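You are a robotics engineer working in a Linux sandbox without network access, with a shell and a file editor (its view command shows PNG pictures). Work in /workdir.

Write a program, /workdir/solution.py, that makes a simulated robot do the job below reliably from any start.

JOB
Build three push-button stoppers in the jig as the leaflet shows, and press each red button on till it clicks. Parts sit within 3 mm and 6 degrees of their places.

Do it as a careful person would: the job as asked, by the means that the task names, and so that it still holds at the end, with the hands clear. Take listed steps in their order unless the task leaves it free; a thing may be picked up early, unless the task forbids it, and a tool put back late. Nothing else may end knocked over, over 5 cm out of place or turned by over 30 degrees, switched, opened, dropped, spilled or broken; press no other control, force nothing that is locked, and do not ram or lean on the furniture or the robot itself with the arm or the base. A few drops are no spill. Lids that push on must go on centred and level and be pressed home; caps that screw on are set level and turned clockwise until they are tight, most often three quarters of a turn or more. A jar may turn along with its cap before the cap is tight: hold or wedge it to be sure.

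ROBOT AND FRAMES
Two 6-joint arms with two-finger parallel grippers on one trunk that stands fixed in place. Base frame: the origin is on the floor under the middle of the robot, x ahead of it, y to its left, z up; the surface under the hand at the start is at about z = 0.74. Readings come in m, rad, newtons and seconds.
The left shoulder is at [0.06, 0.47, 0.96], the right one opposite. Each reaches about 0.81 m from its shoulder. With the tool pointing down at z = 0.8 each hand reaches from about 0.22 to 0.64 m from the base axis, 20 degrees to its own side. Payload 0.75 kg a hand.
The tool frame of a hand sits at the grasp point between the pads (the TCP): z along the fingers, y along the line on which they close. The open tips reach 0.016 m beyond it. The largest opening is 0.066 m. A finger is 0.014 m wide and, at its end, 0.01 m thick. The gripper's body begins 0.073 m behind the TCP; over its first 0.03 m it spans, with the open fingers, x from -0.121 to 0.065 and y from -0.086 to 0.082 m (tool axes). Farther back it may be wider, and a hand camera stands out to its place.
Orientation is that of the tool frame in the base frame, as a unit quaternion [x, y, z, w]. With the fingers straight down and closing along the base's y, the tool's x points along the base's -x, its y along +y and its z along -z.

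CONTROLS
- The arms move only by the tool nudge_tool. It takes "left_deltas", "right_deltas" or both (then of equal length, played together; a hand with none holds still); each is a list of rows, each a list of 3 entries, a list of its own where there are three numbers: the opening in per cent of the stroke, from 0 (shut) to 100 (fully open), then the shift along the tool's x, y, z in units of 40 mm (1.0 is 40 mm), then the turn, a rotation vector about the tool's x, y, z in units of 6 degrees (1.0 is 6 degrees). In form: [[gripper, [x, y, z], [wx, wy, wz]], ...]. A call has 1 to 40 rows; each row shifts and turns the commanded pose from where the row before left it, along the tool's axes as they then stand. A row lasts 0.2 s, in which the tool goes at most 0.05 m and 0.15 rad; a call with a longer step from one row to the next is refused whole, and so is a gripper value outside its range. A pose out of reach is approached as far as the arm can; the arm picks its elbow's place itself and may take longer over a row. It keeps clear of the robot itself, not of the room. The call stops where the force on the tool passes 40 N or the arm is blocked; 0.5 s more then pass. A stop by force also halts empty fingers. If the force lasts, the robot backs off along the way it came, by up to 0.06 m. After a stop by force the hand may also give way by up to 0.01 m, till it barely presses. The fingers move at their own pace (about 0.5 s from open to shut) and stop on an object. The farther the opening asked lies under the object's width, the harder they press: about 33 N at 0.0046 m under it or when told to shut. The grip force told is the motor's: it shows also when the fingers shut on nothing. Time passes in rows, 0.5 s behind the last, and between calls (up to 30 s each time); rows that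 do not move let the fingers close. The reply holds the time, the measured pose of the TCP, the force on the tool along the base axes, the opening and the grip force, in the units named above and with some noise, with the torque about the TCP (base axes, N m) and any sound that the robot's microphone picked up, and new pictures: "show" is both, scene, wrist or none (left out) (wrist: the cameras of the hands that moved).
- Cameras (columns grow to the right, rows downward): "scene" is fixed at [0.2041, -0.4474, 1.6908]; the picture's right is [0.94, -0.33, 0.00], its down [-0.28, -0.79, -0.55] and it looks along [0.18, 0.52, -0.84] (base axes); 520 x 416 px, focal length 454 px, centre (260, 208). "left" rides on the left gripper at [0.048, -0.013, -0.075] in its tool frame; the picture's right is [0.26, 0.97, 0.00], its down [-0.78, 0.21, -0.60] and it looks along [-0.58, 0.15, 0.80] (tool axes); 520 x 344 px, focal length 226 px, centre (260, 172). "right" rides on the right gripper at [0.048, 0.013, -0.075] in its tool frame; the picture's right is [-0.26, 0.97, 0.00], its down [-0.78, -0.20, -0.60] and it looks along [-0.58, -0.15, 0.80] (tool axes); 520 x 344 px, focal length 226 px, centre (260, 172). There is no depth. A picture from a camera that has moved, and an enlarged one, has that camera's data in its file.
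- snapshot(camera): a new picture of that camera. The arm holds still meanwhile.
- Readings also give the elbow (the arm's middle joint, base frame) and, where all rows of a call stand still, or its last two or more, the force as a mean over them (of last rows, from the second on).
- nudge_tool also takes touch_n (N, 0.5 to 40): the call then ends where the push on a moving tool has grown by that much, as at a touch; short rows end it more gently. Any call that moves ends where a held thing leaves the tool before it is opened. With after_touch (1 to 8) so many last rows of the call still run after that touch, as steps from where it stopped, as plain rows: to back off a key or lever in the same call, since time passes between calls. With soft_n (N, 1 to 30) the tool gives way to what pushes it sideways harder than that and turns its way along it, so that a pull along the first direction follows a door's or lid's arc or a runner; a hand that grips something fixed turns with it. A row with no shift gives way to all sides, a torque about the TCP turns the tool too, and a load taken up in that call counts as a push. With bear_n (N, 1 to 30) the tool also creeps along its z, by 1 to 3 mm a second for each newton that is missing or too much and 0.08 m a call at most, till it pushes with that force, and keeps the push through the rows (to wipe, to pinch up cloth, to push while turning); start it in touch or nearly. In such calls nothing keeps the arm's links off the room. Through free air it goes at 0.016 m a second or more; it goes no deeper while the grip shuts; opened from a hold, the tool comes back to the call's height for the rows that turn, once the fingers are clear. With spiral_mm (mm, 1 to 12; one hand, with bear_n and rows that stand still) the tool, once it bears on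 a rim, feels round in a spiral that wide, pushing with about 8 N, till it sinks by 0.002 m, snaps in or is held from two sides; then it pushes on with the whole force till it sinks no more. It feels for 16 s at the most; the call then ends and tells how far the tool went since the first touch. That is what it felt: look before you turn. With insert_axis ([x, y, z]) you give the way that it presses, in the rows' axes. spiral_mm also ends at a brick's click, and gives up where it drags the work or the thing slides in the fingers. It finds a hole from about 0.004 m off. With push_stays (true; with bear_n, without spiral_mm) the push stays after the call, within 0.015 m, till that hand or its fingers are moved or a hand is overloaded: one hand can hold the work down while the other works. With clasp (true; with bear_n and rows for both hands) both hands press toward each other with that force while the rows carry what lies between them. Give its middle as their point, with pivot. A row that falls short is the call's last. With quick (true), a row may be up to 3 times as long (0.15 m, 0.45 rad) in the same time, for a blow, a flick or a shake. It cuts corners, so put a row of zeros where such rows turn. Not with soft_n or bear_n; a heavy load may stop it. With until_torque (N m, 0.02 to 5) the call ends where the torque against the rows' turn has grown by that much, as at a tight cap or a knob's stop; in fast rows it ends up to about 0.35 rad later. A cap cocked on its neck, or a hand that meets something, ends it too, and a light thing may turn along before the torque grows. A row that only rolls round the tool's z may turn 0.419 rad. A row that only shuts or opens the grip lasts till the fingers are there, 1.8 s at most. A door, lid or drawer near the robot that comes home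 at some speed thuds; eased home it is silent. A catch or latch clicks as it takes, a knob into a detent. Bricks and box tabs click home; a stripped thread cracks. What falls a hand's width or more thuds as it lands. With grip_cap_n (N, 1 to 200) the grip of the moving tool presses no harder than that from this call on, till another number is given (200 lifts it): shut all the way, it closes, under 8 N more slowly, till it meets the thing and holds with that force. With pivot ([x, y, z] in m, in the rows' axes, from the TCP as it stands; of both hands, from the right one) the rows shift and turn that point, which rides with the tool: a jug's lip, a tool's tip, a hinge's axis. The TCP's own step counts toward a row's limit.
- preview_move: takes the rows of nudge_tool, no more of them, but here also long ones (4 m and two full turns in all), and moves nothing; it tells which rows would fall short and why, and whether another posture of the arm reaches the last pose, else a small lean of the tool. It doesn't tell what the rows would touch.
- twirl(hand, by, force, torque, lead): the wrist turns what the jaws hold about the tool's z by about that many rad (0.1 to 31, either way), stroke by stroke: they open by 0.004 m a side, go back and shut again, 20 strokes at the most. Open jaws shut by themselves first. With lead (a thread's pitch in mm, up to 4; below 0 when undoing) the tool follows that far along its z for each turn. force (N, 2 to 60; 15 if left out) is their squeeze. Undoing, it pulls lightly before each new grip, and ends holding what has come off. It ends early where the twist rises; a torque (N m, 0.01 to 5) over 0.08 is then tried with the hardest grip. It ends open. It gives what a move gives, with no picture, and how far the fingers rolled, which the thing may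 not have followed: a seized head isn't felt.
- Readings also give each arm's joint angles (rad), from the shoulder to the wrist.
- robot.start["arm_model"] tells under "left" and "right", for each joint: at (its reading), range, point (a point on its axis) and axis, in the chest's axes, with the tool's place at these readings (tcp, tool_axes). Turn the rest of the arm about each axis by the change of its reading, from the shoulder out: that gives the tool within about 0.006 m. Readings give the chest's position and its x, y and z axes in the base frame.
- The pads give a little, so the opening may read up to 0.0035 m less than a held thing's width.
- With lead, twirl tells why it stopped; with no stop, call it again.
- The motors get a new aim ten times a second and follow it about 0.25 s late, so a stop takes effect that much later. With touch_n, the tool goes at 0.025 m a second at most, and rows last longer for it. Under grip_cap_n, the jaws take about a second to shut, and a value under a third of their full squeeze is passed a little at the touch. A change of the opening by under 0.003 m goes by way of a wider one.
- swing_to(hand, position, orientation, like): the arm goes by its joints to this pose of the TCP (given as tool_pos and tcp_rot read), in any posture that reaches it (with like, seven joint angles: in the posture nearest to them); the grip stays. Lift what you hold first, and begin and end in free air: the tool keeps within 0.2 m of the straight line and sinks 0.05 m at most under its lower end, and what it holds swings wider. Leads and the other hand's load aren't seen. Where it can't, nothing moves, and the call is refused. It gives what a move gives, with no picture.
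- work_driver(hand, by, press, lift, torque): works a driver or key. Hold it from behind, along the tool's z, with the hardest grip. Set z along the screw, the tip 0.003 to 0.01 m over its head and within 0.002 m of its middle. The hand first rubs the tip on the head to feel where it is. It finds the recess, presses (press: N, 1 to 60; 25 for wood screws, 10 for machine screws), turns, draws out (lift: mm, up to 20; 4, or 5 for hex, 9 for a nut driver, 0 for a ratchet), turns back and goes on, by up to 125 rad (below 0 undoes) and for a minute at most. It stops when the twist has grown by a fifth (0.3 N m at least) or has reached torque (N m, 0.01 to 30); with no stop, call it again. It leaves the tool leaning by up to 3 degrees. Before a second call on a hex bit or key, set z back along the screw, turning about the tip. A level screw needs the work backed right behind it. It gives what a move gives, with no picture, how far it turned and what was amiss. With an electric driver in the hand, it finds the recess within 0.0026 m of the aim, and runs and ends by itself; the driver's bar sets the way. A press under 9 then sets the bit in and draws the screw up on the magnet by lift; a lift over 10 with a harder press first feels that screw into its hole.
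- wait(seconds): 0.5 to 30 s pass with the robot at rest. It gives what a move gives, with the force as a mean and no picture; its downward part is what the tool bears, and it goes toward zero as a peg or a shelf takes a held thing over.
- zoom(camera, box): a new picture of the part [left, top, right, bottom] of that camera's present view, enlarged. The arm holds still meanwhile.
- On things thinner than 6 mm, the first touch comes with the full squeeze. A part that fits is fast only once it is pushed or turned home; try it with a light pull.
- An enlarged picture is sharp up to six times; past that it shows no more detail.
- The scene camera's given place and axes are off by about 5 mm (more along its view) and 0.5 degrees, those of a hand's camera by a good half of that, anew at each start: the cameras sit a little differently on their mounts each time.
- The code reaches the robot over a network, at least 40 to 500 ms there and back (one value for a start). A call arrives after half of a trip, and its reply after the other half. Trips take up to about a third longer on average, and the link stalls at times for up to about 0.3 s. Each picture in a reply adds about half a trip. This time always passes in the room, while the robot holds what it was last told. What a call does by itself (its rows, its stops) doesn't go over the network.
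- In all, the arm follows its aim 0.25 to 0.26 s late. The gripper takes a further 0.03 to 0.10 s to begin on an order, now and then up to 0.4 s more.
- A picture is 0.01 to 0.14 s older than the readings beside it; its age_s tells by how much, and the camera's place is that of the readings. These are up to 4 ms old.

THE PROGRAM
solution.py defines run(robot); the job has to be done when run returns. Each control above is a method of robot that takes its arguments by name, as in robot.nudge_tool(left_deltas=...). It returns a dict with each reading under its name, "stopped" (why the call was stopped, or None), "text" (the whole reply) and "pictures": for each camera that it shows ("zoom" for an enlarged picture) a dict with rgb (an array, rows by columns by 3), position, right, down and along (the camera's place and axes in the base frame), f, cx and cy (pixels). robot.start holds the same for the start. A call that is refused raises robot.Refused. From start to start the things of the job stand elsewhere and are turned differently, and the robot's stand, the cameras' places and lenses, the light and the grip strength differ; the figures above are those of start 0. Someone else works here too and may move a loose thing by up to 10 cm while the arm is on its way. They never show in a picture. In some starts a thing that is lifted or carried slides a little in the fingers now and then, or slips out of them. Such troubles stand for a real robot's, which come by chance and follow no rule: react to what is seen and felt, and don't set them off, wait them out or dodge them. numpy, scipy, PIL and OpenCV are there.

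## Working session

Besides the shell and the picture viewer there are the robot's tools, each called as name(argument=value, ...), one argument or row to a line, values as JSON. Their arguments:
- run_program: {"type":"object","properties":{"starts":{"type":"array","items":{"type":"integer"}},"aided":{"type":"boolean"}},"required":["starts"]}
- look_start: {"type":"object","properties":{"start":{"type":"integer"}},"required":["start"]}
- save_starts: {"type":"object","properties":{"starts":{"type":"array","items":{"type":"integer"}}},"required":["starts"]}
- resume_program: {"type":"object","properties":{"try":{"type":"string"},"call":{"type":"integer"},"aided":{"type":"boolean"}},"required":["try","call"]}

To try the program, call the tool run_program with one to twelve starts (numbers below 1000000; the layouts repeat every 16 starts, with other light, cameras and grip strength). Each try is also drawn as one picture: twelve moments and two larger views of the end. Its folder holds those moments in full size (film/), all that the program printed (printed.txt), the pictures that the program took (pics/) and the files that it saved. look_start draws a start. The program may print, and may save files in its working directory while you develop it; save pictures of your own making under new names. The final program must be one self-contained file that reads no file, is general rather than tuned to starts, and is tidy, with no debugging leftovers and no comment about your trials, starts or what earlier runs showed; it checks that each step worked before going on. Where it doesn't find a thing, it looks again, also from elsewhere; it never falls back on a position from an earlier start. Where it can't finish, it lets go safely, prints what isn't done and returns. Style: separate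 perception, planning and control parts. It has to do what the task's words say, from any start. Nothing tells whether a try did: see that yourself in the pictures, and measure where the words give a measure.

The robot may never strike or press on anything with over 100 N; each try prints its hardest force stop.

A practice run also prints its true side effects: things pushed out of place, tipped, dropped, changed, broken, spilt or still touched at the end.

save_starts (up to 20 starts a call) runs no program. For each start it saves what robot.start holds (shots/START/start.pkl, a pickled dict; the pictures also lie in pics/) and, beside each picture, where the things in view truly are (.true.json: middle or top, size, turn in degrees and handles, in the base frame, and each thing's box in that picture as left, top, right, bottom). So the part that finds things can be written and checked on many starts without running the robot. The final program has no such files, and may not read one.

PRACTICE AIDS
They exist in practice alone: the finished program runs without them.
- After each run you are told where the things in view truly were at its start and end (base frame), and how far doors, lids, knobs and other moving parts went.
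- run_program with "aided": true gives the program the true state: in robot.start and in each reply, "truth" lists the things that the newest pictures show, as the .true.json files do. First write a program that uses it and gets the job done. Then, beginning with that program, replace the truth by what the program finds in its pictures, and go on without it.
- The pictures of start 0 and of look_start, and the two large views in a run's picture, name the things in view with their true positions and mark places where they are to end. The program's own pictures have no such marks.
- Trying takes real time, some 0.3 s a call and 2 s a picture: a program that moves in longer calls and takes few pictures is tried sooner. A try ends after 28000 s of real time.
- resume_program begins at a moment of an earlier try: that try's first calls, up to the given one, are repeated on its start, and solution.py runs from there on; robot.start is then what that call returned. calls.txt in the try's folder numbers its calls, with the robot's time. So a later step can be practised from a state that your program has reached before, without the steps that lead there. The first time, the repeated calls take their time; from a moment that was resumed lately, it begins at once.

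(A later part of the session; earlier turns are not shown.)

run_program(
  starts=[113,114,115,116,117,118,119,120,121,122],
)

```text
start 113: the program ran to its end; ended at 831 s after 422 calls; force stops 0; side effects: none; picture: runs/043_start113/film.png
truly, at the start (base frame, m): stopper valve middle [0.479, 0.325, 0.765], turned 140.0 degrees; valve seal middle [0.503, 0.127, 0.746], turned 171.0 degrees; stopper body middle [0.311, 0.159, 0.76], turned -26.0 degrees; button spring middle [0.465, -0.046, 0.751], turned -4.0 degrees; stopper valve middle [0.499, 0.039, 0.765], turned -38.0 degrees; valve seal middle [0.421, 0.18, 0.746], turned -168.0 degrees; stopper body middle [0.499, -0.131, 0.76], turned 119.0 degrees; button spring middle [0.281, -0.117, 0.751], turned -113.0 degrees; stopper valve middle [0.574, 0.068, 0.765], turned 108.0 degrees; valve seal middle [0.332, 0.31, 0.746], turned -133.0 degrees; stopper body middle [0.528, -0.382, 0.76], turned -159.0 degrees; button spring middle [0.271, -0.347, 0.751], turned -24.0 degrees; push button middle [0.452, -0.289, 0.746], turned -95.0 degrees; push button middle [0.4, -0.426, 0.746], turned 117.0 degrees; push button middle [0.335, -0.307, 0.746], turned -124.0 degrees; ribbed pressure screw middle [0.325, 0.515, 0.753], turned -90.0 degrees
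truly, at the end (base frame, m): stopper valve middle [0.391, 0.025, 0.779], turned 106.0 degrees; valve seal middle [0.391, -0.145, 0.764], turned 97.0 degrees; stopper body middle [0.39, 0.025, 0.781], turned -29.0 degrees; stopper body middle [0.391, -0.145, 0.781], turned 124.0 degrees; stopper body middle [0.391, -0.059, 0.781], turned -117.0 degrees; push button middle [0.391, 0.025, 0.804], turned -63.0 degrees; push button middle [0.391, -0.06, 0.804], turned 161.0 degrees; push button middle [0.39, -0.145, 0.804], turned -110.0 degrees; screw base middle [0.37, 0.64, 0.758], turned -90.0 degrees; silvered liner middle [0.54, 0.63, 0.829], turned 90.0 degrees; blue handled key middle [0.54, 0.495, 0.779], turned 0.0 degrees
All three stoppers are built and clicked.

start 114: the program ran to its end; ended at 979 s after 485 calls; force stops 0; side effects: none; picture: runs/043_start114/film.png
truly, at the start (base frame, m): stopper valve middle [0.524, 0.384, 0.765], turned 162.0 degrees; valve seal middle [0.27, 0.181, 0.746], turned 91.0 degrees; stopper body middle [0.462, 0.1, 0.76], turned -16.0 degrees; button spring middle [0.362, -0.147, 0.751], turned 171.0 degrees; stopper valve middle [0.433, 0.347, 0.765], turned 11.0 degrees; valve seal middle [0.344, 0.503, 0.746], turned -147.0 degrees; stopper body middle [0.482, 0.006, 0.76], turned -139.0 degrees; button spring middle [0.471, -0.223, 0.751], turned -115.0 degrees; stopper valve middle [0.532, 0.224, 0.765], turned 70.0 degrees; valve seal middle [0.433, 0.267, 0.746], turned -107.0 degrees; stopper body middle [0.467, -0.129, 0.76], turned -145.0 degrees; button spring middle [0.377, -0.198, 0.751], turned 103.0 degrees; push button middle [0.298, -0.201, 0.746], turned 42.0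 degrees; push button middle [0.243, 0.072, 0.746], turned 39.0 degrees; push button middle [0.247, -0.301, 0.746], turned 79.0 degrees; blue handled key middle [0.49, 0.645, 0.779], turned 0.0 degrees
truly, at the end (base frame, m): stopper body middle [0.34, 0.174, 0.781], turned -20.0 degrees; stopper body middle [0.34, 0.09, 0.781], turned -145.0 degrees; button spring middle [0.339, 0.089, 0.786], turned -80.0 degrees; stopper body middle [0.339, 0.006, 0.781], turned -124.0 degrees; push button middle [0.339, 0.09, 0.804], turned 12.0 degrees; push button middle [0.34, 0.175, 0.804], turned -3.0 degrees; push button middle [0.34, 0.006, 0.804], turned 96.0 degrees; ribbed pressure screw middle [0.275, 0.665, 0.753], turned -90.0 degrees; blue handled key middle [0.49, 0.645, 0.779], turned 0.0 degrees; screw base middle [0.32, 0.79, 0.758], turned -90.0 degrees; silvered liner middle [0.49, 0.78, 0.829], turned 90.0 degrees
Setback: the fingers landed on something beside a spring.
All three stoppers are built and clicked.

start 115: the program ran to its end; ended at 973 s after 423 calls; force stops 0; side effects: none; picture: runs/043_start115/film.png
truly, at the start (base frame, m): stopper valve middle [0.268, 0.215, 0.765], turned 121.0 degrees; valve seal middle [0.327, 0.319, 0.746], turned 58.0 degrees; stopper body middle [0.5, 0.028, 0.76], turned 75.0 degrees; button spring middle [0.294, -0.187, 0.751], turned 165.0 degrees; stopper valve middle [0.613, 0.359, 0.765], turned 157.0 degrees; valve seal middle [0.491, 0.178, 0.746], turned 65.0 degrees; stopper body middle [0.442, -0.154, 0.76], turned -104.0 degrees; button spring middle [0.444, -0.236, 0.751], turned 160.0 degrees; stopper valve middle [0.335, 0.477, 0.765], turned 36.0 degrees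; valve seal middle [0.413, 0.248, 0.746], turned 101.0 degrees; stopper body middle [0.316, 0.123, 0.76], turned 111.0 degrees; button spring middle [0.261, -0.078, 0.751], turned 163.0 degrees; push button middle [0.569, -0.127, 0.746], turned -152.0 degrees; push button middle [0.299, 0.039, 0.746], turned 120.0 degrees; push button middle [0.367, -0.242, 0.746], turned 77.0 degrees
truly, at the end (base frame, m): stopper body middle [0.39, 0.041, 0.781], turned 68.0 degrees; stopper valve middle [0.391, -0.045, 0.779], turned 111.0 degrees; stopper body middle [0.391, -0.044, 0.781], turned -89.0 degrees; button spring middle [0.39, 0.04, 0.786], turned -172.0 degrees; stopper body middle [0.39, 0.124, 0.781], turned 103.0 degrees; push button middle [0.39, 0.041, 0.804], turned -128.0 degrees; push button middle [0.39, 0.125, 0.804], turned 120.0 degrees; push button middle [0.391, -0.045, 0.804], turned 92.0 degrees; ribbed pressure screw middle [0.325, 0.615, 0.753], turned -90.0 degrees; blue handled key middle [0.54, 0.595, 0.779], turned 0.0 degrees; screw base middle [0.37, 0.74, 0.758], turned -90.0 degrees; silvered liner middle [0.54, 0.73, 0.829], turned 90.0 degrees
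All three stoppers are built and clicked.

start 116: the program ran to its end; ended at 806 s after 457 calls; force stops 0; side effects: none; picture: runs/043_start116/film.png
truly, at the start (base frame, m): stopper valve middle [0.468, 0.397, 0.765], turned 146.0 degrees; valve seal middle [0.344, 0.375, 0.746], turned 78.0 degrees; stopper body middle [0.567, 0.15, 0.76], turned 161.0 degrees; button spring middle [0.341, -0.124, 0.751], turned 4.0 degrees; stopper valve middle [0.33, 0.459, 0.765], turned 148.0 degrees; valve seal middle [0.466, 0.481, 0.746], turned -170.0 degrees; stopper body middle [0.296, 0.251, 0.76], turned -79.0 degrees; button spring middle [0.498, 0.104, 0.751], turned 30.0 degrees; stopper valve middle [0.296, 0.043, 0.765], turned 53.0 degrees; valve seal middle [0.306, 0.118, 0.746], turned 24.0 degrees; stopper body middle [0.524, -0.082, 0.76], turned 151.0 degrees; button spring middle [0.296, -0.101, 0.751], turned -128.0 degrees; push button middle [0.543, 0.033, 0.746], turned 128.0 degrees; push button middle [0.482, 0.21, 0.746], turned -53.0 degrees; push button middle [0.406, -0.08, 0.746], turned 5.0 degrees
truly, at the end (base frame, m): stopper body middle [0.389, 0.225, 0.781], turned 157.0 degrees; valve seal middle [0.39, 0.141, 0.764], turned 143.0 degrees; stopper body middle [0.391, 0.14, 0.781], turned -82.0 degrees; button spring middle [0.391, 0.139, 0.786], turned 22.0 degrees; stopper body middle [0.391, 0.056, 0.781], turned 169.0 degrees; push button middle [0.39, 0.14, 0.804], turned 124.0 degrees; push button middle [0.389, 0.225, 0.804], turned -57.0 degrees; push button middle [0.391, 0.056, 0.804], turned 14.0 degrees; ribbed pressure screw middle [0.325, 0.715, 0.753], turned -90.0 degrees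; blue handled key middle [0.54, 0.695, 0.779], turned 0.0 degrees; screw base middle [0.37, 0.84, 0.758], turned -90.0 degrees; silvered liner middle [0.54, 0.83, 0.829], turned 90.0 degrees
All three stoppers are built and clicked.

start 117: the program ran to its end; ended at 917 s after 442 calls; force stops 0; side effects: none; picture: runs/043_start117/film.png
truly, at the start (base frame, m): stopper valve middle [0.379, 0.394, 0.765], turned 59.0 degrees; valve seal middle [0.304, 0.271, 0.746], turned -29.0 degrees; stopper body middle [0.302, 0.137, 0.76], turned -74.0 degrees; button spring middle [0.344, -0.23, 0.751], turned 162.0 degrees; stopper valve middle [0.406, 0.292, 0.765], turned -106.0 degrees; valve seal middle [0.458, 0.448, 0.746], turned -72.0 degrees; stopper body middle [0.509, 0.082, 0.76], turned -156.0 degrees; button spring middle [0.629, -0.085, 0.751], turned 160.0 degrees; stopper valve middle [0.596, 0.501, 0.765], turned -175.0 degrees; valve seal middle [0.672, 0.26, 0.746], turned -169.0 degrees; stopper body middle [0.553, -0.067, 0.76], turned -177.0 degrees; button spring middle [0.442, -0.195, 0.751], turned -9.0 degrees; push button middle [0.329, -0.151, 0.746], turned -159.0 degrees; push button middle [0.393, -0.127, 0.746], turned -174.0 degrees; push button middle [0.315, 0.061, 0.746], turned 83.0 degrees
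truly, at the end (base frame, m): stopper body middle [0.39, 0.091, 0.781], turned -83.0 degrees; valve seal middle [0.39, 0.091, 0.764], turned -117.0 degrees; stopper body middle [0.39, 0.175, 0.781], turned -157.0 degrees; stopper valve middle [0.389, 0.004, 0.779], turned 127.0 degrees; stopper body middle [0.389, 0.004, 0.781], turned -162.0 degrees; button spring middle [0.39, 0.091, 0.786], turned 46.0 degrees; push button middle [0.389, 0.004, 0.804], turned -155.0 degrees; push button middle [0.39, 0.091, 0.804], turned -130.0 degrees; push button middle [0.39, 0.175, 0.804], turned 55.0 degrees; blue handled key middle [0.54, 0.645, 0.779], turned 0.0 degrees; screw base middle [0.37, 0.79, 0.758], turned -90.0 degrees; silvered liner middle [0.54, 0.78, 0.829], turned 90.0 degrees
All three stoppers are built and clicked.

start 118: the program ran to its end; ended at 764 s after 421 calls; force stops 0; side effects: none; picture: runs/043_start118/film.png
truly, at the start (base frame, m): stopper valve middle [0.423, 0.26, 0.765], turned -169.0 degrees; valve seal middle [0.467, 0.187, 0.746], turned 84.0 degrees; stopper body middle [0.551, 0.039, 0.76], turned 84.0 degrees; button spring middle [0.617, -0.225, 0.751], turned 176.0 degrees; stopper valve middle [0.34, 0.158, 0.765], turned -149.0 degrees; valve seal middle [0.345, -0.026, 0.746], turned -59.0 degrees; stopper body middle [0.565, -0.054, 0.76], turned -130.0 degrees; button spring middle [0.562, -0.301, 0.751], turned 14.0 degrees; stopper valve middle [0.44, 0.346, 0.765], turned -70.0 degrees; valve seal middle [0.591, 0.138, 0.746], turned -45.0 degrees; stopper body middle [0.583, -0.16, 0.76], turned 7.0 degrees; button spring middle [0.468, -0.252, 0.751], turned -69.0 degrees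; push button middle [0.503, -0.177, 0.746], turned 27.0 degrees; push button middle [0.41, -0.313, 0.746], turned 161.0 degrees; push button middle [0.376, -0.14, 0.746], turned 155.0 degrees; leaflet middle [0.792, -0.013, 0.873], turned -75.0 degrees
truly, at the end (base frame, m): valve seal middle [0.44, 0.075, 0.764], turned 72.0 degrees; stopper body middle [0.439, 0.076, 0.781], turned 79.0 degrees; button spring middle [0.439, 0.074, 0.786], turned -157.0 degrees; stopper body middle [0.44, -0.095, 0.781], turned -125.0 degrees; stopper valve middle [0.441, -0.01, 0.779], turned -103.0 degrees; valve seal middle [0.441, -0.01, 0.764], turned -79.0 degrees; stopper body middle [0.441, -0.009, 0.781], turned 27.0 degrees; push button middle [0.44, -0.094, 0.804], turned -6.0 degrees; push button middle [0.441, -0.01, 0.804], turned -172.0 degrees; push button middle [0.44, 0.076, 0.804], turned -165.0 degrees; ribbed pressure screw middle [0.375, 0.565, 0.753], turned -90.0 degrees; screw base middle [0.42, 0.69, 0.758], turned -90.0 degrees; blue handled key middle [0.59, 0.545, 0.779], turned 0.0 degrees; silvered liner middle [0.59, 0.68, 0.829], turned 90.0 degrees
All three stoppers are built and clicked.

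start 119: the program ran to its end; ended at 1067 s after 531 calls; force stops 0; side effects: none; picture: runs/043_start119/film.png
truly, at the start (base frame, m): stopper valve middle [0.609, -0.07, 0.765], turned -98.0 degrees; valve seal middle [0.307, 0.2, 0.746], turned 70.0 degrees; stopper body middle [0.493, -0.102, 0.76], turned -73.0 degrees; button spring middle [0.492, -0.167, 0.751], turned 7.0 degrees; stopper valve middle [0.341, 0.117, 0.765], turned -83.0 degrees; valve seal middle [0.419, 0.198, 0.746], turned 75.0 degrees; stopper body middle [0.311, -0.186, 0.76], turned -85.0 degrees; button spring middle [0.546, -0.213, 0.751], turned 172.0 degrees; stopper valve middle [0.291, -0.01, 0.765], turned -134.0 degrees; valve seal middle [0.6, 0.2, 0.746], turned 27.0 degrees; stopper body middle [0.481, -0.391, 0.76], turned -133.0 degrees; button spring middle [0.582, -0.496, 0.751], turned 159.0 degrees; push button middle [0.593, -0.174, 0.746], turned 82.0 degrees; push button middle [0.319, -0.452, 0.746], turned -152.0 degrees; push button middle [0.286, -0.312, 0.746], turned 158.0 degrees
truly, at the end (base frame, m): stopper body middle [0.391, -0.245, 0.781], turned -78.0 degrees; button spring middle [0.389, -0.075, 0.786], turned 21.0 degrees; valve seal middle [0.391, -0.245, 0.764], turned 20.0 degrees; stopper body middle [0.39, -0.159, 0.781], turned -60.0 degrees; valve seal middle [0.39, -0.075, 0.764], turned -5.0 degrees; stopper body middle [0.391, -0.074, 0.781], turned -94.0 degrees; push button middle [0.39, -0.074, 0.804], turned 103.0 degrees; push button middle [0.391, -0.245, 0.804], turned -122.0 degrees; push button middle [0.39, -0.159, 0.804], turned 166.0 degrees; screw base middle [0.37, 0.54, 0.758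], turned -90.0 degrees; ribbed pressure screw middle [0.325, 0.415, 0.753], turned -90.0 degrees; silvered liner middle [0.54, 0.53, 0.829], turned 90.0 degrees; blue handled key middle [0.54, 0.395, 0.779], turned 0.0 degrees
Setback: a valve is not where it was.
All three stoppers are built and clicked.

start 120: the program ran to its end; ended at 763 s after 418 calls; force stops 0; side effects: none; picture: runs/043_start120/film.png
truly, at the start (base frame, m): stopper valve middle [0.299, 0.336, 0.765], turned -7.0 degrees; valve seal middle [0.543, 0.416, 0.746], turned -176.0 degrees; stopper body middle [0.272, 0.14, 0.76], turned 150.0 degrees; button spring middle [0.312, 0.037, 0.751], turned 153.0 degrees; stopper valve middle [0.455, 0.241, 0.765], turned 17.0 degrees; valve seal middle [0.494, 0.009, 0.746], turned 49.0 degrees; stopper body middle [0.597, -0.145, 0.76], turned -12.0 degrees; button spring middle [0.28, -0.262, 0.751], turned 179.0 degrees; stopper valve middle [0.487, 0.099, 0.765], turned -102.0 degrees; valve seal middle [0.453, 0.309, 0.746], turned 84.0 degrees; stopper body middle [0.585, 0.032, 0.76], turned 179.0 degrees; button spring middle [0.579, -0.025, 0.751], turned 164.0 degrees; push button middle [0.386, -0.327, 0.746], turned -42.0 degrees; push button middle [0.343, -0.171, 0.746], turned -71.0 degrees; push button middle [0.546, -0.259, 0.746], turned -101.0 degrees
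truly, at the end (base frame, m): valve seal middle [0.39, 0.04, 0.764], turned 138.0 degrees; stopper body middle [0.39, 0.126, 0.781], turned 146.0 degrees; stopper body middle [0.389, 0.04, 0.781], turned 13.0 degrees; valve seal middle [0.39, 0.126, 0.764], turned 60.0 degrees; stopper body middle [0.39, -0.046, 0.781], turned 162.0 degrees; button spring middle [0.392, 0.126, 0.786], turned -177.0 degrees; push button middle [0.39, -0.045, 0.804], turned -14.0 degrees; push button middle [0.39, 0.04, 0.804], turned -60.0 degrees; push button middle [0.391, 0.125, 0.804], turned -94.0 degrees; blue handled key middle [0.54, 0.595, 0.779], turned 0.0 degrees; screw base middle [0.37, 0.74, 0.758], turned -90.0 degrees; silvered liner middle [0.54, 0.73, 0.829], turned 90.0 degrees
All three stoppers are built and clicked.

start 121: the program ran to its end; ended at 878 s after 441 calls; force stops 0; side effects: none; picture: runs/043_start121/film.png
truly, at the start (base frame, m): stopper valve middle [0.478, 0.144, 0.765], turned -2.0 degrees; valve seal middle [0.54, 0.254, 0.746], turned -32.0 degrees; stopper body middle [0.584, -0.245, 0.76], turned 99.0 degrees; button spring middle [0.359, 0.001, 0.751], turned -14.0 degrees; stopper valve middle [0.377, 0.126, 0.765], turned -27.0 degrees; valve seal middle [0.455, 0.259, 0.746], turned -10.0 degrees; stopper body middle [0.55, 0.094, 0.76], turned 92.0 degrees; button spring middle [0.611, -0.069, 0.751], turned 162.0 degrees; stopper valve middle [0.534, -0.088, 0.765], turned 102.0 degrees; valve seal middle [0.372, 0.268, 0.746], turned 51.0 degrees; stopper body middle [0.39, -0.251, 0.76], turned 5.0 degrees; button spring middle [0.449, -0.256, 0.751], turned 79.0 degrees; push button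 middle [0.35, -0.329, 0.746], turned -164.0 degrees; push button middle [0.409, -0.417, 0.746], turned 39.0 degrees; push button middle [0.603, -0.125, 0.746], turned 106.0 degrees; ribbed pressure screw middle [0.375, 0.515, 0.753], turned -90.0 degrees
truly, at the end (base frame, m): stopper valve middle [0.44, -0.059, 0.779], turned -18.0 degrees; valve seal middle [0.44, -0.059, 0.764], turned -78.0 degrees; stopper body middle [0.44, -0.059, 0.781], turned 123.0 degrees; stopper valve middle [0.44, 0.026, 0.779], turned -28.0 degrees; valve seal middle [0.44, -0.145, 0.764], turned -59.0 degrees; stopper body middle [0.44, 0.025, 0.781], turned 81.0 degrees; button spring middle [0.438, 0.025, 0.786], turned 179.0 degrees; stopper body middle [0.44, -0.145, 0.781], turned 13.0 degrees; push button middle [0.44, -0.145, 0.804], turned -149.0 degrees; push button middle [0.44, -0.059, 0.804], turned 78.0 degrees; push button middle [0.44, 0.026, 0.804], turned 126.0 degrees; ribbed pressure screw middle [0.375, 0.515, 0.753], turned -90.0 degrees; screw base middle [0.42, 0.64, 0.758], turned -90.0 degrees; silvered liner middle [0.59, 0.63, 0.829], turned 90.0 degrees; blue handled key middle [0.59, 0.495, 0.779], turned 0.0 degrees
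All three stoppers are built and clicked.

start 122: the program ran to its end; ended at 947 s after 477 calls; force stops 0; side effects: none; picture: runs/043_start122/film.png
truly, at the start (base frame, m): stopper valve middle [0.341, 0.061, 0.765], turned -159.0 degrees; valve seal middle [0.529, 0.181, 0.746], turned 81.0 degrees; stopper body middle [0.568, 0.055, 0.76], turned 98.0 degrees; button spring middle [0.487, -0.272, 0.751], turned -69.0 degrees; stopper valve middle [0.444, 0.187, 0.765], turned -99.0 degrees; valve seal middle [0.343, -0.019, 0.746], turned 165.0 degrees; stopper body middle [0.633, 0.203, 0.76], turned 48.0 degrees; button spring middle [0.333, -0.181, 0.751], turned 178.0 degrees; stopper valve middle [0.486, 0.368, 0.765], turned -110.0 degrees; valve seal middle [0.344, 0.212, 0.746], turned -91.0 degrees; stopper body middle [0.535, -0.172, 0.76], turned 64.0 degrees; button spring middle [0.62, -0.133, 0.751], turned -136.0 degrees; push button middle [0.562, -0.09, 0.746], turned 85.0 degrees; push button middle [0.458, -0.364, 0.746], turned 7.0 degrees; push button middle [0.414, -0.205, 0.746], turned 35.0 degrees
truly, at the end (base frame, m): stopper body middle [0.44, 0.075, 0.781], turned 90.0 degrees; stopper body middle [0.44, -0.009, 0.781], turned 21.0 degrees; stopper valve middle [0.441, 0.075, 0.779], turned -144.0 degrees; stopper body middle [0.44, -0.096, 0.781], turned 76.0 degrees; button spring middle [0.442, 0.075, 0.786], turned -114.0 degrees; push button middle [0.441, 0.075, 0.804], turned 88.0 degrees; push button middle [0.44, -0.009, 0.804], turned 43.0 degrees; push button middle [0.44, -0.096, 0.804], turned 43.0 degrees; ribbed pressure screw middle [0.375, 0.565, 0.753], turned -90.0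 degrees; screw base middle [0.42, 0.69, 0.758], turned -90.0 degrees; blue handled key middle [0.59, 0.545, 0.779], turned 0.0 degrees; silvered liner middle [0.59, 0.68, 0.829], turned 90.0 degrees; parts block middle [0.352, 0.88, 0.746], turned -90.0 degrees
Setback: there is no spring in the fingers.
All three stoppers are built and clicked.
```

```bash
cd /workdir; cat tmp/f1.py; cat tmp/f2.py; python3 tmp/f1.py 043
```

```text
"""zoom pictures just before each re-survey of an unlogged run"""
import sys,glob,cv2,numpy as np,os
rows=[]
for run in sys.argv[1:]:
    C=[l.split() for l in open(run+'/calls.txt') if l[0].isdigit()]; C=[(int(c[0]),float(c[1]),c[3]) for c in C]
    P=[c for c in C if c[2] in('zoom','snapshot')]; F=sorted(glob.glob(run+'/pics/*.png'))[-len(P):]
    first=True
    for i in range(8,len(P)-5):
        if all(p[2]=='snapshot' for p in P[i:i+6]) and all(p[2]=='zoom' for p in P[i-2:i]) and P[i][0]>90:
            print(run,[(p[0],p[1]) for p in P[i-6:i]])
            ims=[]
            for p,f in list(zip(P,F))[i-6:i]:
                im=cv2.resize(cv2.imread(f),(300,198),interpolation=cv2.INTER_AREA); cv2.putText(im,'%s c%d'%(run[-2:],p[0]),(4,14),0,.5,(0,255,255),1); ims.append(im)
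            rows.append(np.hstack(ims))
cv2.imwrite('tmp/a.png',np.vstack(rows))
import sys,glob,cv2,numpy as np,json
run=sys.argv[1]
C=[l.split() for l in open(run+'/calls.txt') if l[0].isdigit()]; C=[(int(c[0]),float(c[1]),c[3]) for c in C]
P=[c for c in C if c[2] in('zoom','snapshot')]; F=sorted(glob.glob(run+'/pics/*.png'))[-len(P):]
M={p[0]:f for p,f in zip(P,F)}; ims=[]
for c in map(int,sys.argv[2:]):
    im=cv2.resize(cv2.imread(M[c]),(520,344)); cv2.putText(im,'c%d'%c,(4,14),0,.5,(0,255,255),1); ims.append(im)
    j=json.load(open(M[c][:-3]+'json')); print(c,{k:j[k] for k in j if k in('position','along','f','cx','cy')})
while len(ims)%3: ims.append(0*im)
cv2.imwrite('tmp/a.png',np.vstack([np.hstack(ims[i:i+3]) for i in range(0,len(ims),3)]))
Traceback (most recent call last):
  File "/workdir/tmp/f1.py", line 5, in <module>
    C=[l.split() for l in open(run+'/calls.txt') if l[0].isdigit()]; C=[(int(c[0]),float(c[1]),c[3]) for c in C]
                          ~~~~^^^^^^^^^^^^^^^^^^
FileNotFoundError: [Errno 2] No such file or directory: '043/calls.txt'
```

View /workdir/tmp/a.png

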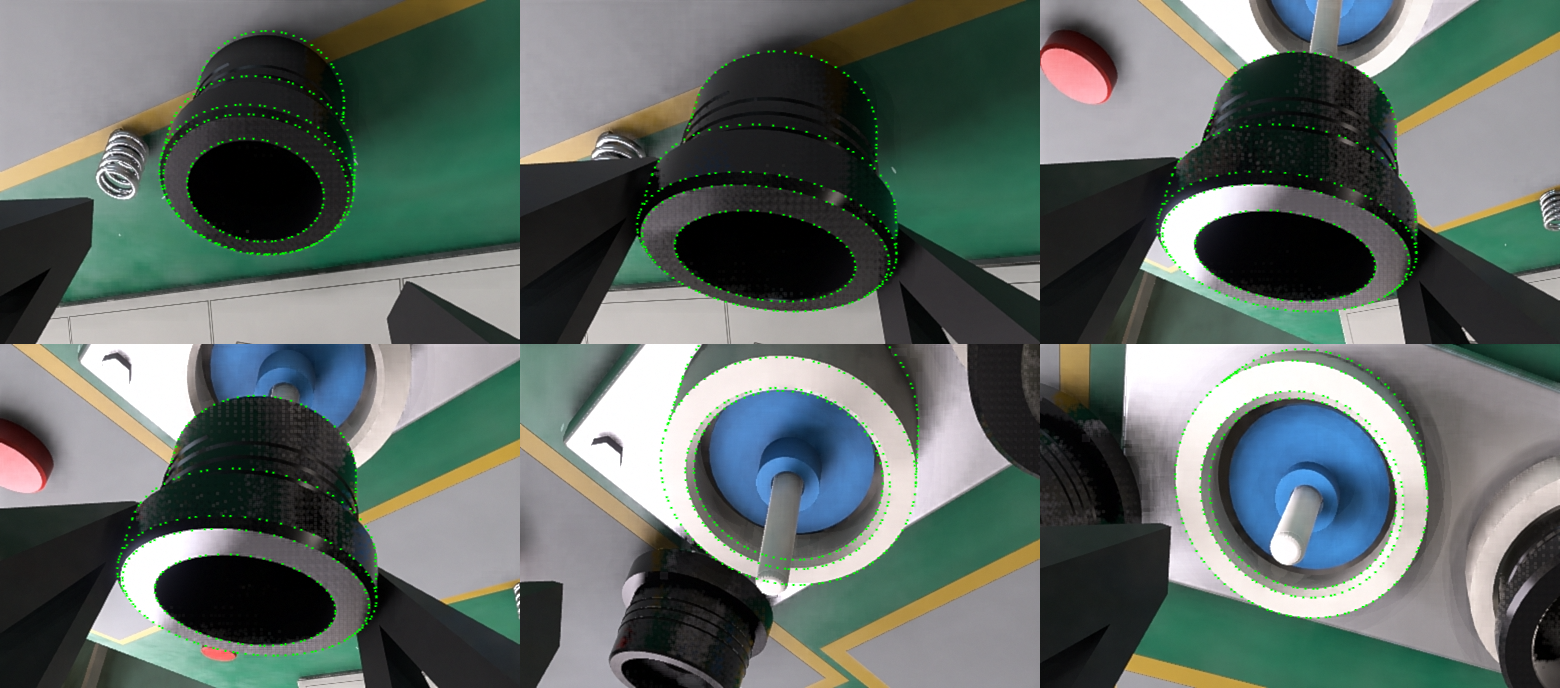

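View /workdir/runs/043_start114/film.png

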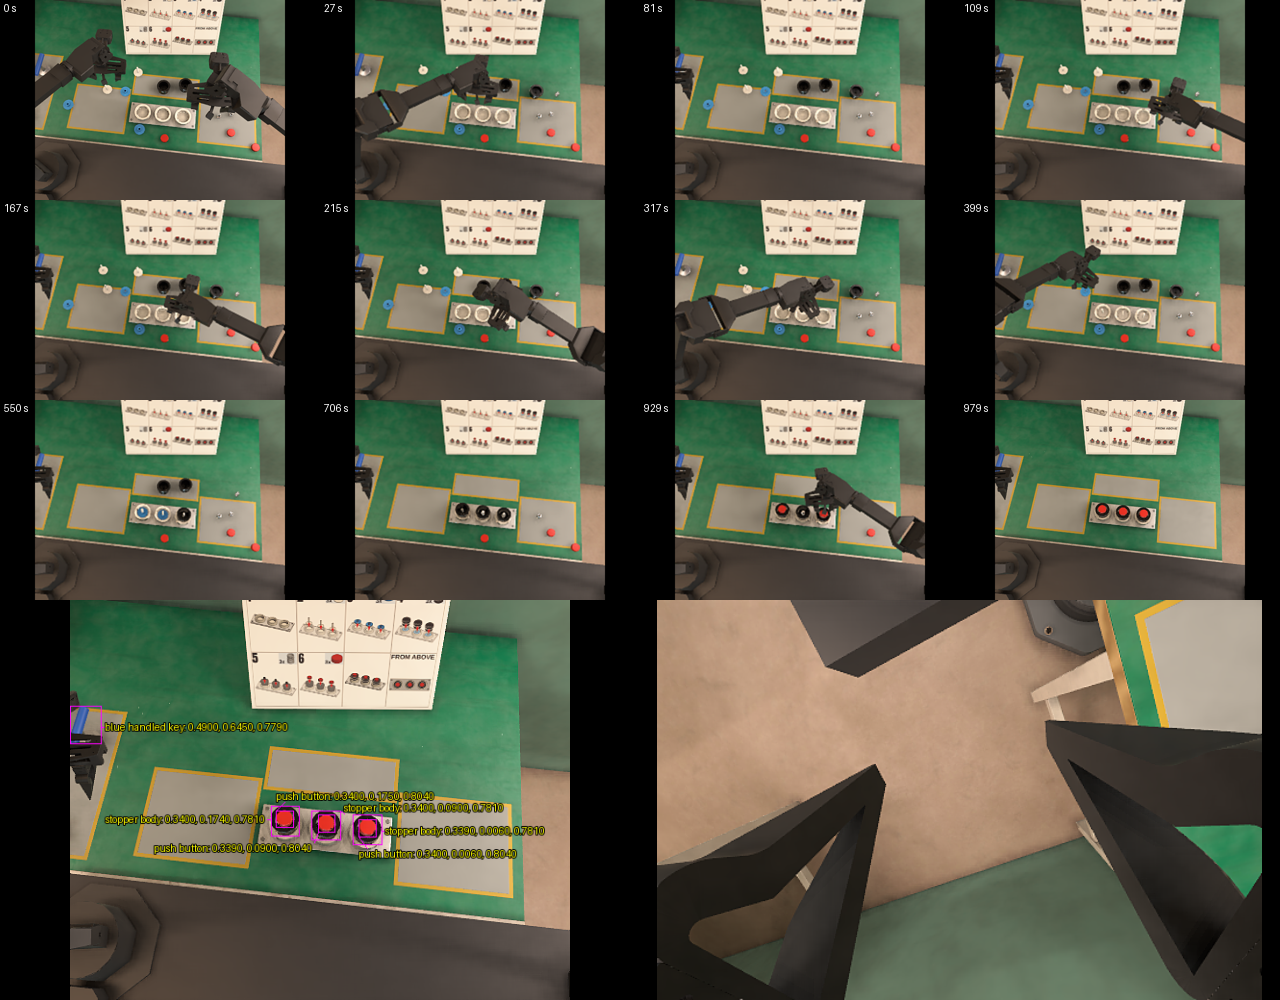

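```bash
cd /workdir && python3 tmp/f1.py runs/043_start114 runs/043_start119 runs/043_start122
```

```text
runs/043_start114 [(338, 670.4), (343, 678.7), (347, 685.8), (350, 689.0), (356, 696.0), (360, 713.6)]
runs/043_start119 [(108, 267.5), (110, 277.1), (112, 285.4), (115, 305.1), (118, 310.0), (122, 321.2)]
runs/043_start122 [(283, 565.3), (288, 571.9), (292, 578.8), (295, 582.8), (303, 591.9), (307, 610.3)]
```

View /workdir/tmp/a.png

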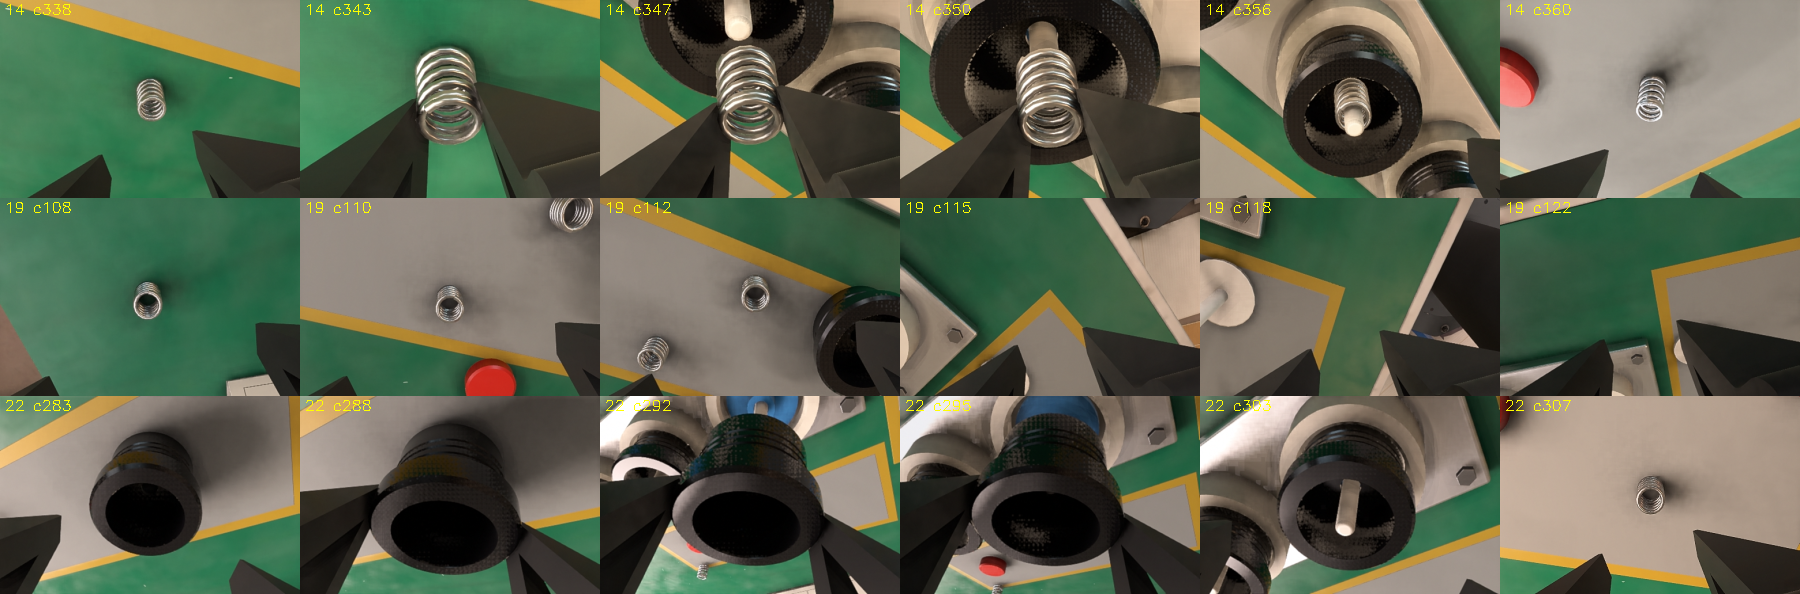

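```bash
cd /workdir && for s in 114:355:420 122:300:365; do IFS=: read n a b <<<"$s"; echo == $n; awk -v a=$a -v b=$b '$1>=a && $1<=b{printf "%s:%s:%s ",$1,$2,substr($4,1,4)}' runs/043_start$n/calls.txt; echo; done; ls runs/043_start114 runs/043_start114/film
```

```text
== 114
355:695.8:swin 356:696.0:zoom 357:706.0:nudg 358:712.6:nudg 359:713.4:swin 360:713.6:zoom 361:716.7:nudg 362:718.0:nudg 363:719.7:nudg 364:721.4:nudg 365:723.0:nudg 366:723.9:swin 367:732.1:nudg 368:732.3:snap 369:735.5:nudg 370:735.7:snap 371:737.9:nudg 372:738.1:snap 373:741.1:nudg 374:741.3:snap 375:743.5:nudg 376:743.7:snap 377:746.5:nudg 378:746.7:snap 379:749.4:nudg 380:749.5:snap 381:752.4:nudg 382:752.5:snap 383:756.1:nudg 384:762.7:nudg 385:762.9:snap 386:766.1:nudg 387:766.3:snap 388:768.5:nudg 389:768.7:snap 390:771.9:nudg 391:772.0:snap 392:774.5:nudg 393:774.6:snap 394:777.1:nudg 395:777.3:snap 396:795.4:nudg 397:795.5:zoom 398:811.5:nudg 399:818.0:nudg 400:819.0:swin 401:819.1:zoom 402:822.3:nudg 403:823.4:nudg 404:825.1:nudg 405:827.2:nudg 406:827.4:zoom 407:829.6:nudg 408:837.4:nudg 409:838.3:swin 410:838.4:zoom 411:839.7:nudg 412:841.4:nudg 413:841.7:zoom 414:843.3:nudg 415:844.2:swin 416:844.4:zoom 417:845.6:nudg 418:847.3:nudg 419:847.5:zoom 420:848.7:nudg 
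== 122
300:589.5:nudg 301:590.9:nudg 302:591.8:swin 303:591.9:zoom 304:605.4:nudg 305:609.3:nudg 306:610.1:swin 307:610.3:zoom 308:613.6:nudg 309:614.7:nudg 310:616.4:nudg 311:618.5:nudg 312:619.6:nudg 313:620.9:nudg 314:622.6:nudg 315:624.3:nudg 316:625.2:swin 317:629.5:nudg 318:629.7:snap 319:632.9:nudg 320:633.1:snap 321:635.1:nudg 322:635.2:snap 323:638.3:nudg 324:638.5:snap 325:640.7:nudg 326:640.8:snap 327:643.2:nudg 328:643.4:snap 329:650.0:nudg 330:656.4:nudg 331:656.5:snap 332:658.7:nudg 333:658.9:snap 334:661.3:nudg 335:661.5:snap 336:664.1:nudg 337:664.3:snap 338:666.3:nudg 339:666.5:snap 340:669.5:nudg 341:669.7:snap 342:671.9:nudg 343:672.1:snap 344:674.9:nudg 345:675.1:snap 346:694.5:nudg 347:700.9:nudg 348:701.2:zoom 349:709.0:nudg 350:709.2:zoom 351:723.0:nudg 352:727.5:nudg 353:727.7:zoom 354:738.8:nudg 355:743.7:nudg 356:743.9:zoom 357:761.2:nudg 358:762.1:swin 359:762.2:zoom 360:765.8:nudg 361:766.9:nudg 362:768.6:nudg 363:770.7:nudg 364:770.9:zoom 365:773.2:nudg 
runs/043_start114:
calls.txt
film
film.png
pics
printed.txt
solution.py

runs/043_start114/film:
00_0s.png
01_27s.png
02_81s.png
03_109s.png
04_167s.png
05_215s.png
06_317s.png
07_399s.png
08_550s.png
09_706s.png
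10_929s.png
11_979s.png
```

```bash
cd /workdir && python3 tmp/f2.py runs/043_start114 360 397 401 406 410 413 && cp tmp/a.png tmp/b.png && python3 tmp/f2.py runs/043_start122 307 348 350 353 356 359
```

```text
360 {'position': [0.3068, -0.0423, 0.883], 'along': [0.4954, -0.7476, -0.4423], 'f': 506.4, 'cx': 251.0, 'cy': 361.4}
397 {'position': [0.3547, -0.1976, 0.929], 'along': [0.0801, 0.5789, -0.8114], 'f': 543.5, 'cx': 262.4, 'cy': 375.3}
401 {'position': [0.3075, -0.0436, 0.884], 'along': [0.4961, -0.7497, -0.4379], 'f': 501.4, 'cx': 248.9, 'cy': 368.4}
406 {'position': [0.3219, -0.0699, 0.8118], 'along': [0.4881, -0.7462, -0.4528], 'f': 729.7, 'cx': 251.9, 'cy': 230.1}
410 {'position': [0.2735, 0.1313, 0.8936], 'along': [0.6738, 0.5597, -0.4824], 'f': 719.7, 'cx': 245.7, 'cy': 232.5}
413 {'position': [0.2729, 0.1321, 0.8677], 'along': [0.6746, 0.563, -0.4774], 'f': 719.7, 'cx': 245.7, 'cy': 232.5}
307 {'position': [0.4383, -0.2809, 0.9144], 'along': [0.5996, 0.1247, -0.7905], 'f': 499.9, 'cx': 258.9, 'cy': 354.6}
348 {'position': [0.4458, -0.2543, 0.93], 'along': [0.2311, 0.5789, -0.782], 'f': 549.0, 'cx': 250.3, 'cy': 377.3}
350 {'position': [0.3233, -0.2307, 0.9299], 'along': [0.0835, 0.6145, -0.7845], 'f': 543.5, 'cx': 255.2, 'cy': 377.7}
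353 {'position': [0.5714, 0.3158, 0.9048], 'along': [0.8492, -0.0479, -0.526], 'f': 584.4, 'cx': 266.5, 'cy': 395.7}
356 {'position': [0.5106, -0.186, 0.906], 'along': [0.8216, 0.3154, -0.475], 'f': 575.7, 'cx': 253.6, 'cy': 395.0}
359 {'position': [0.4175, -0.2225, 0.9116], 'along': [0.5716, 0.2095, -0.7933], 'f': 497.8, 'cx': 260.0, 'cy': 343.9}
```

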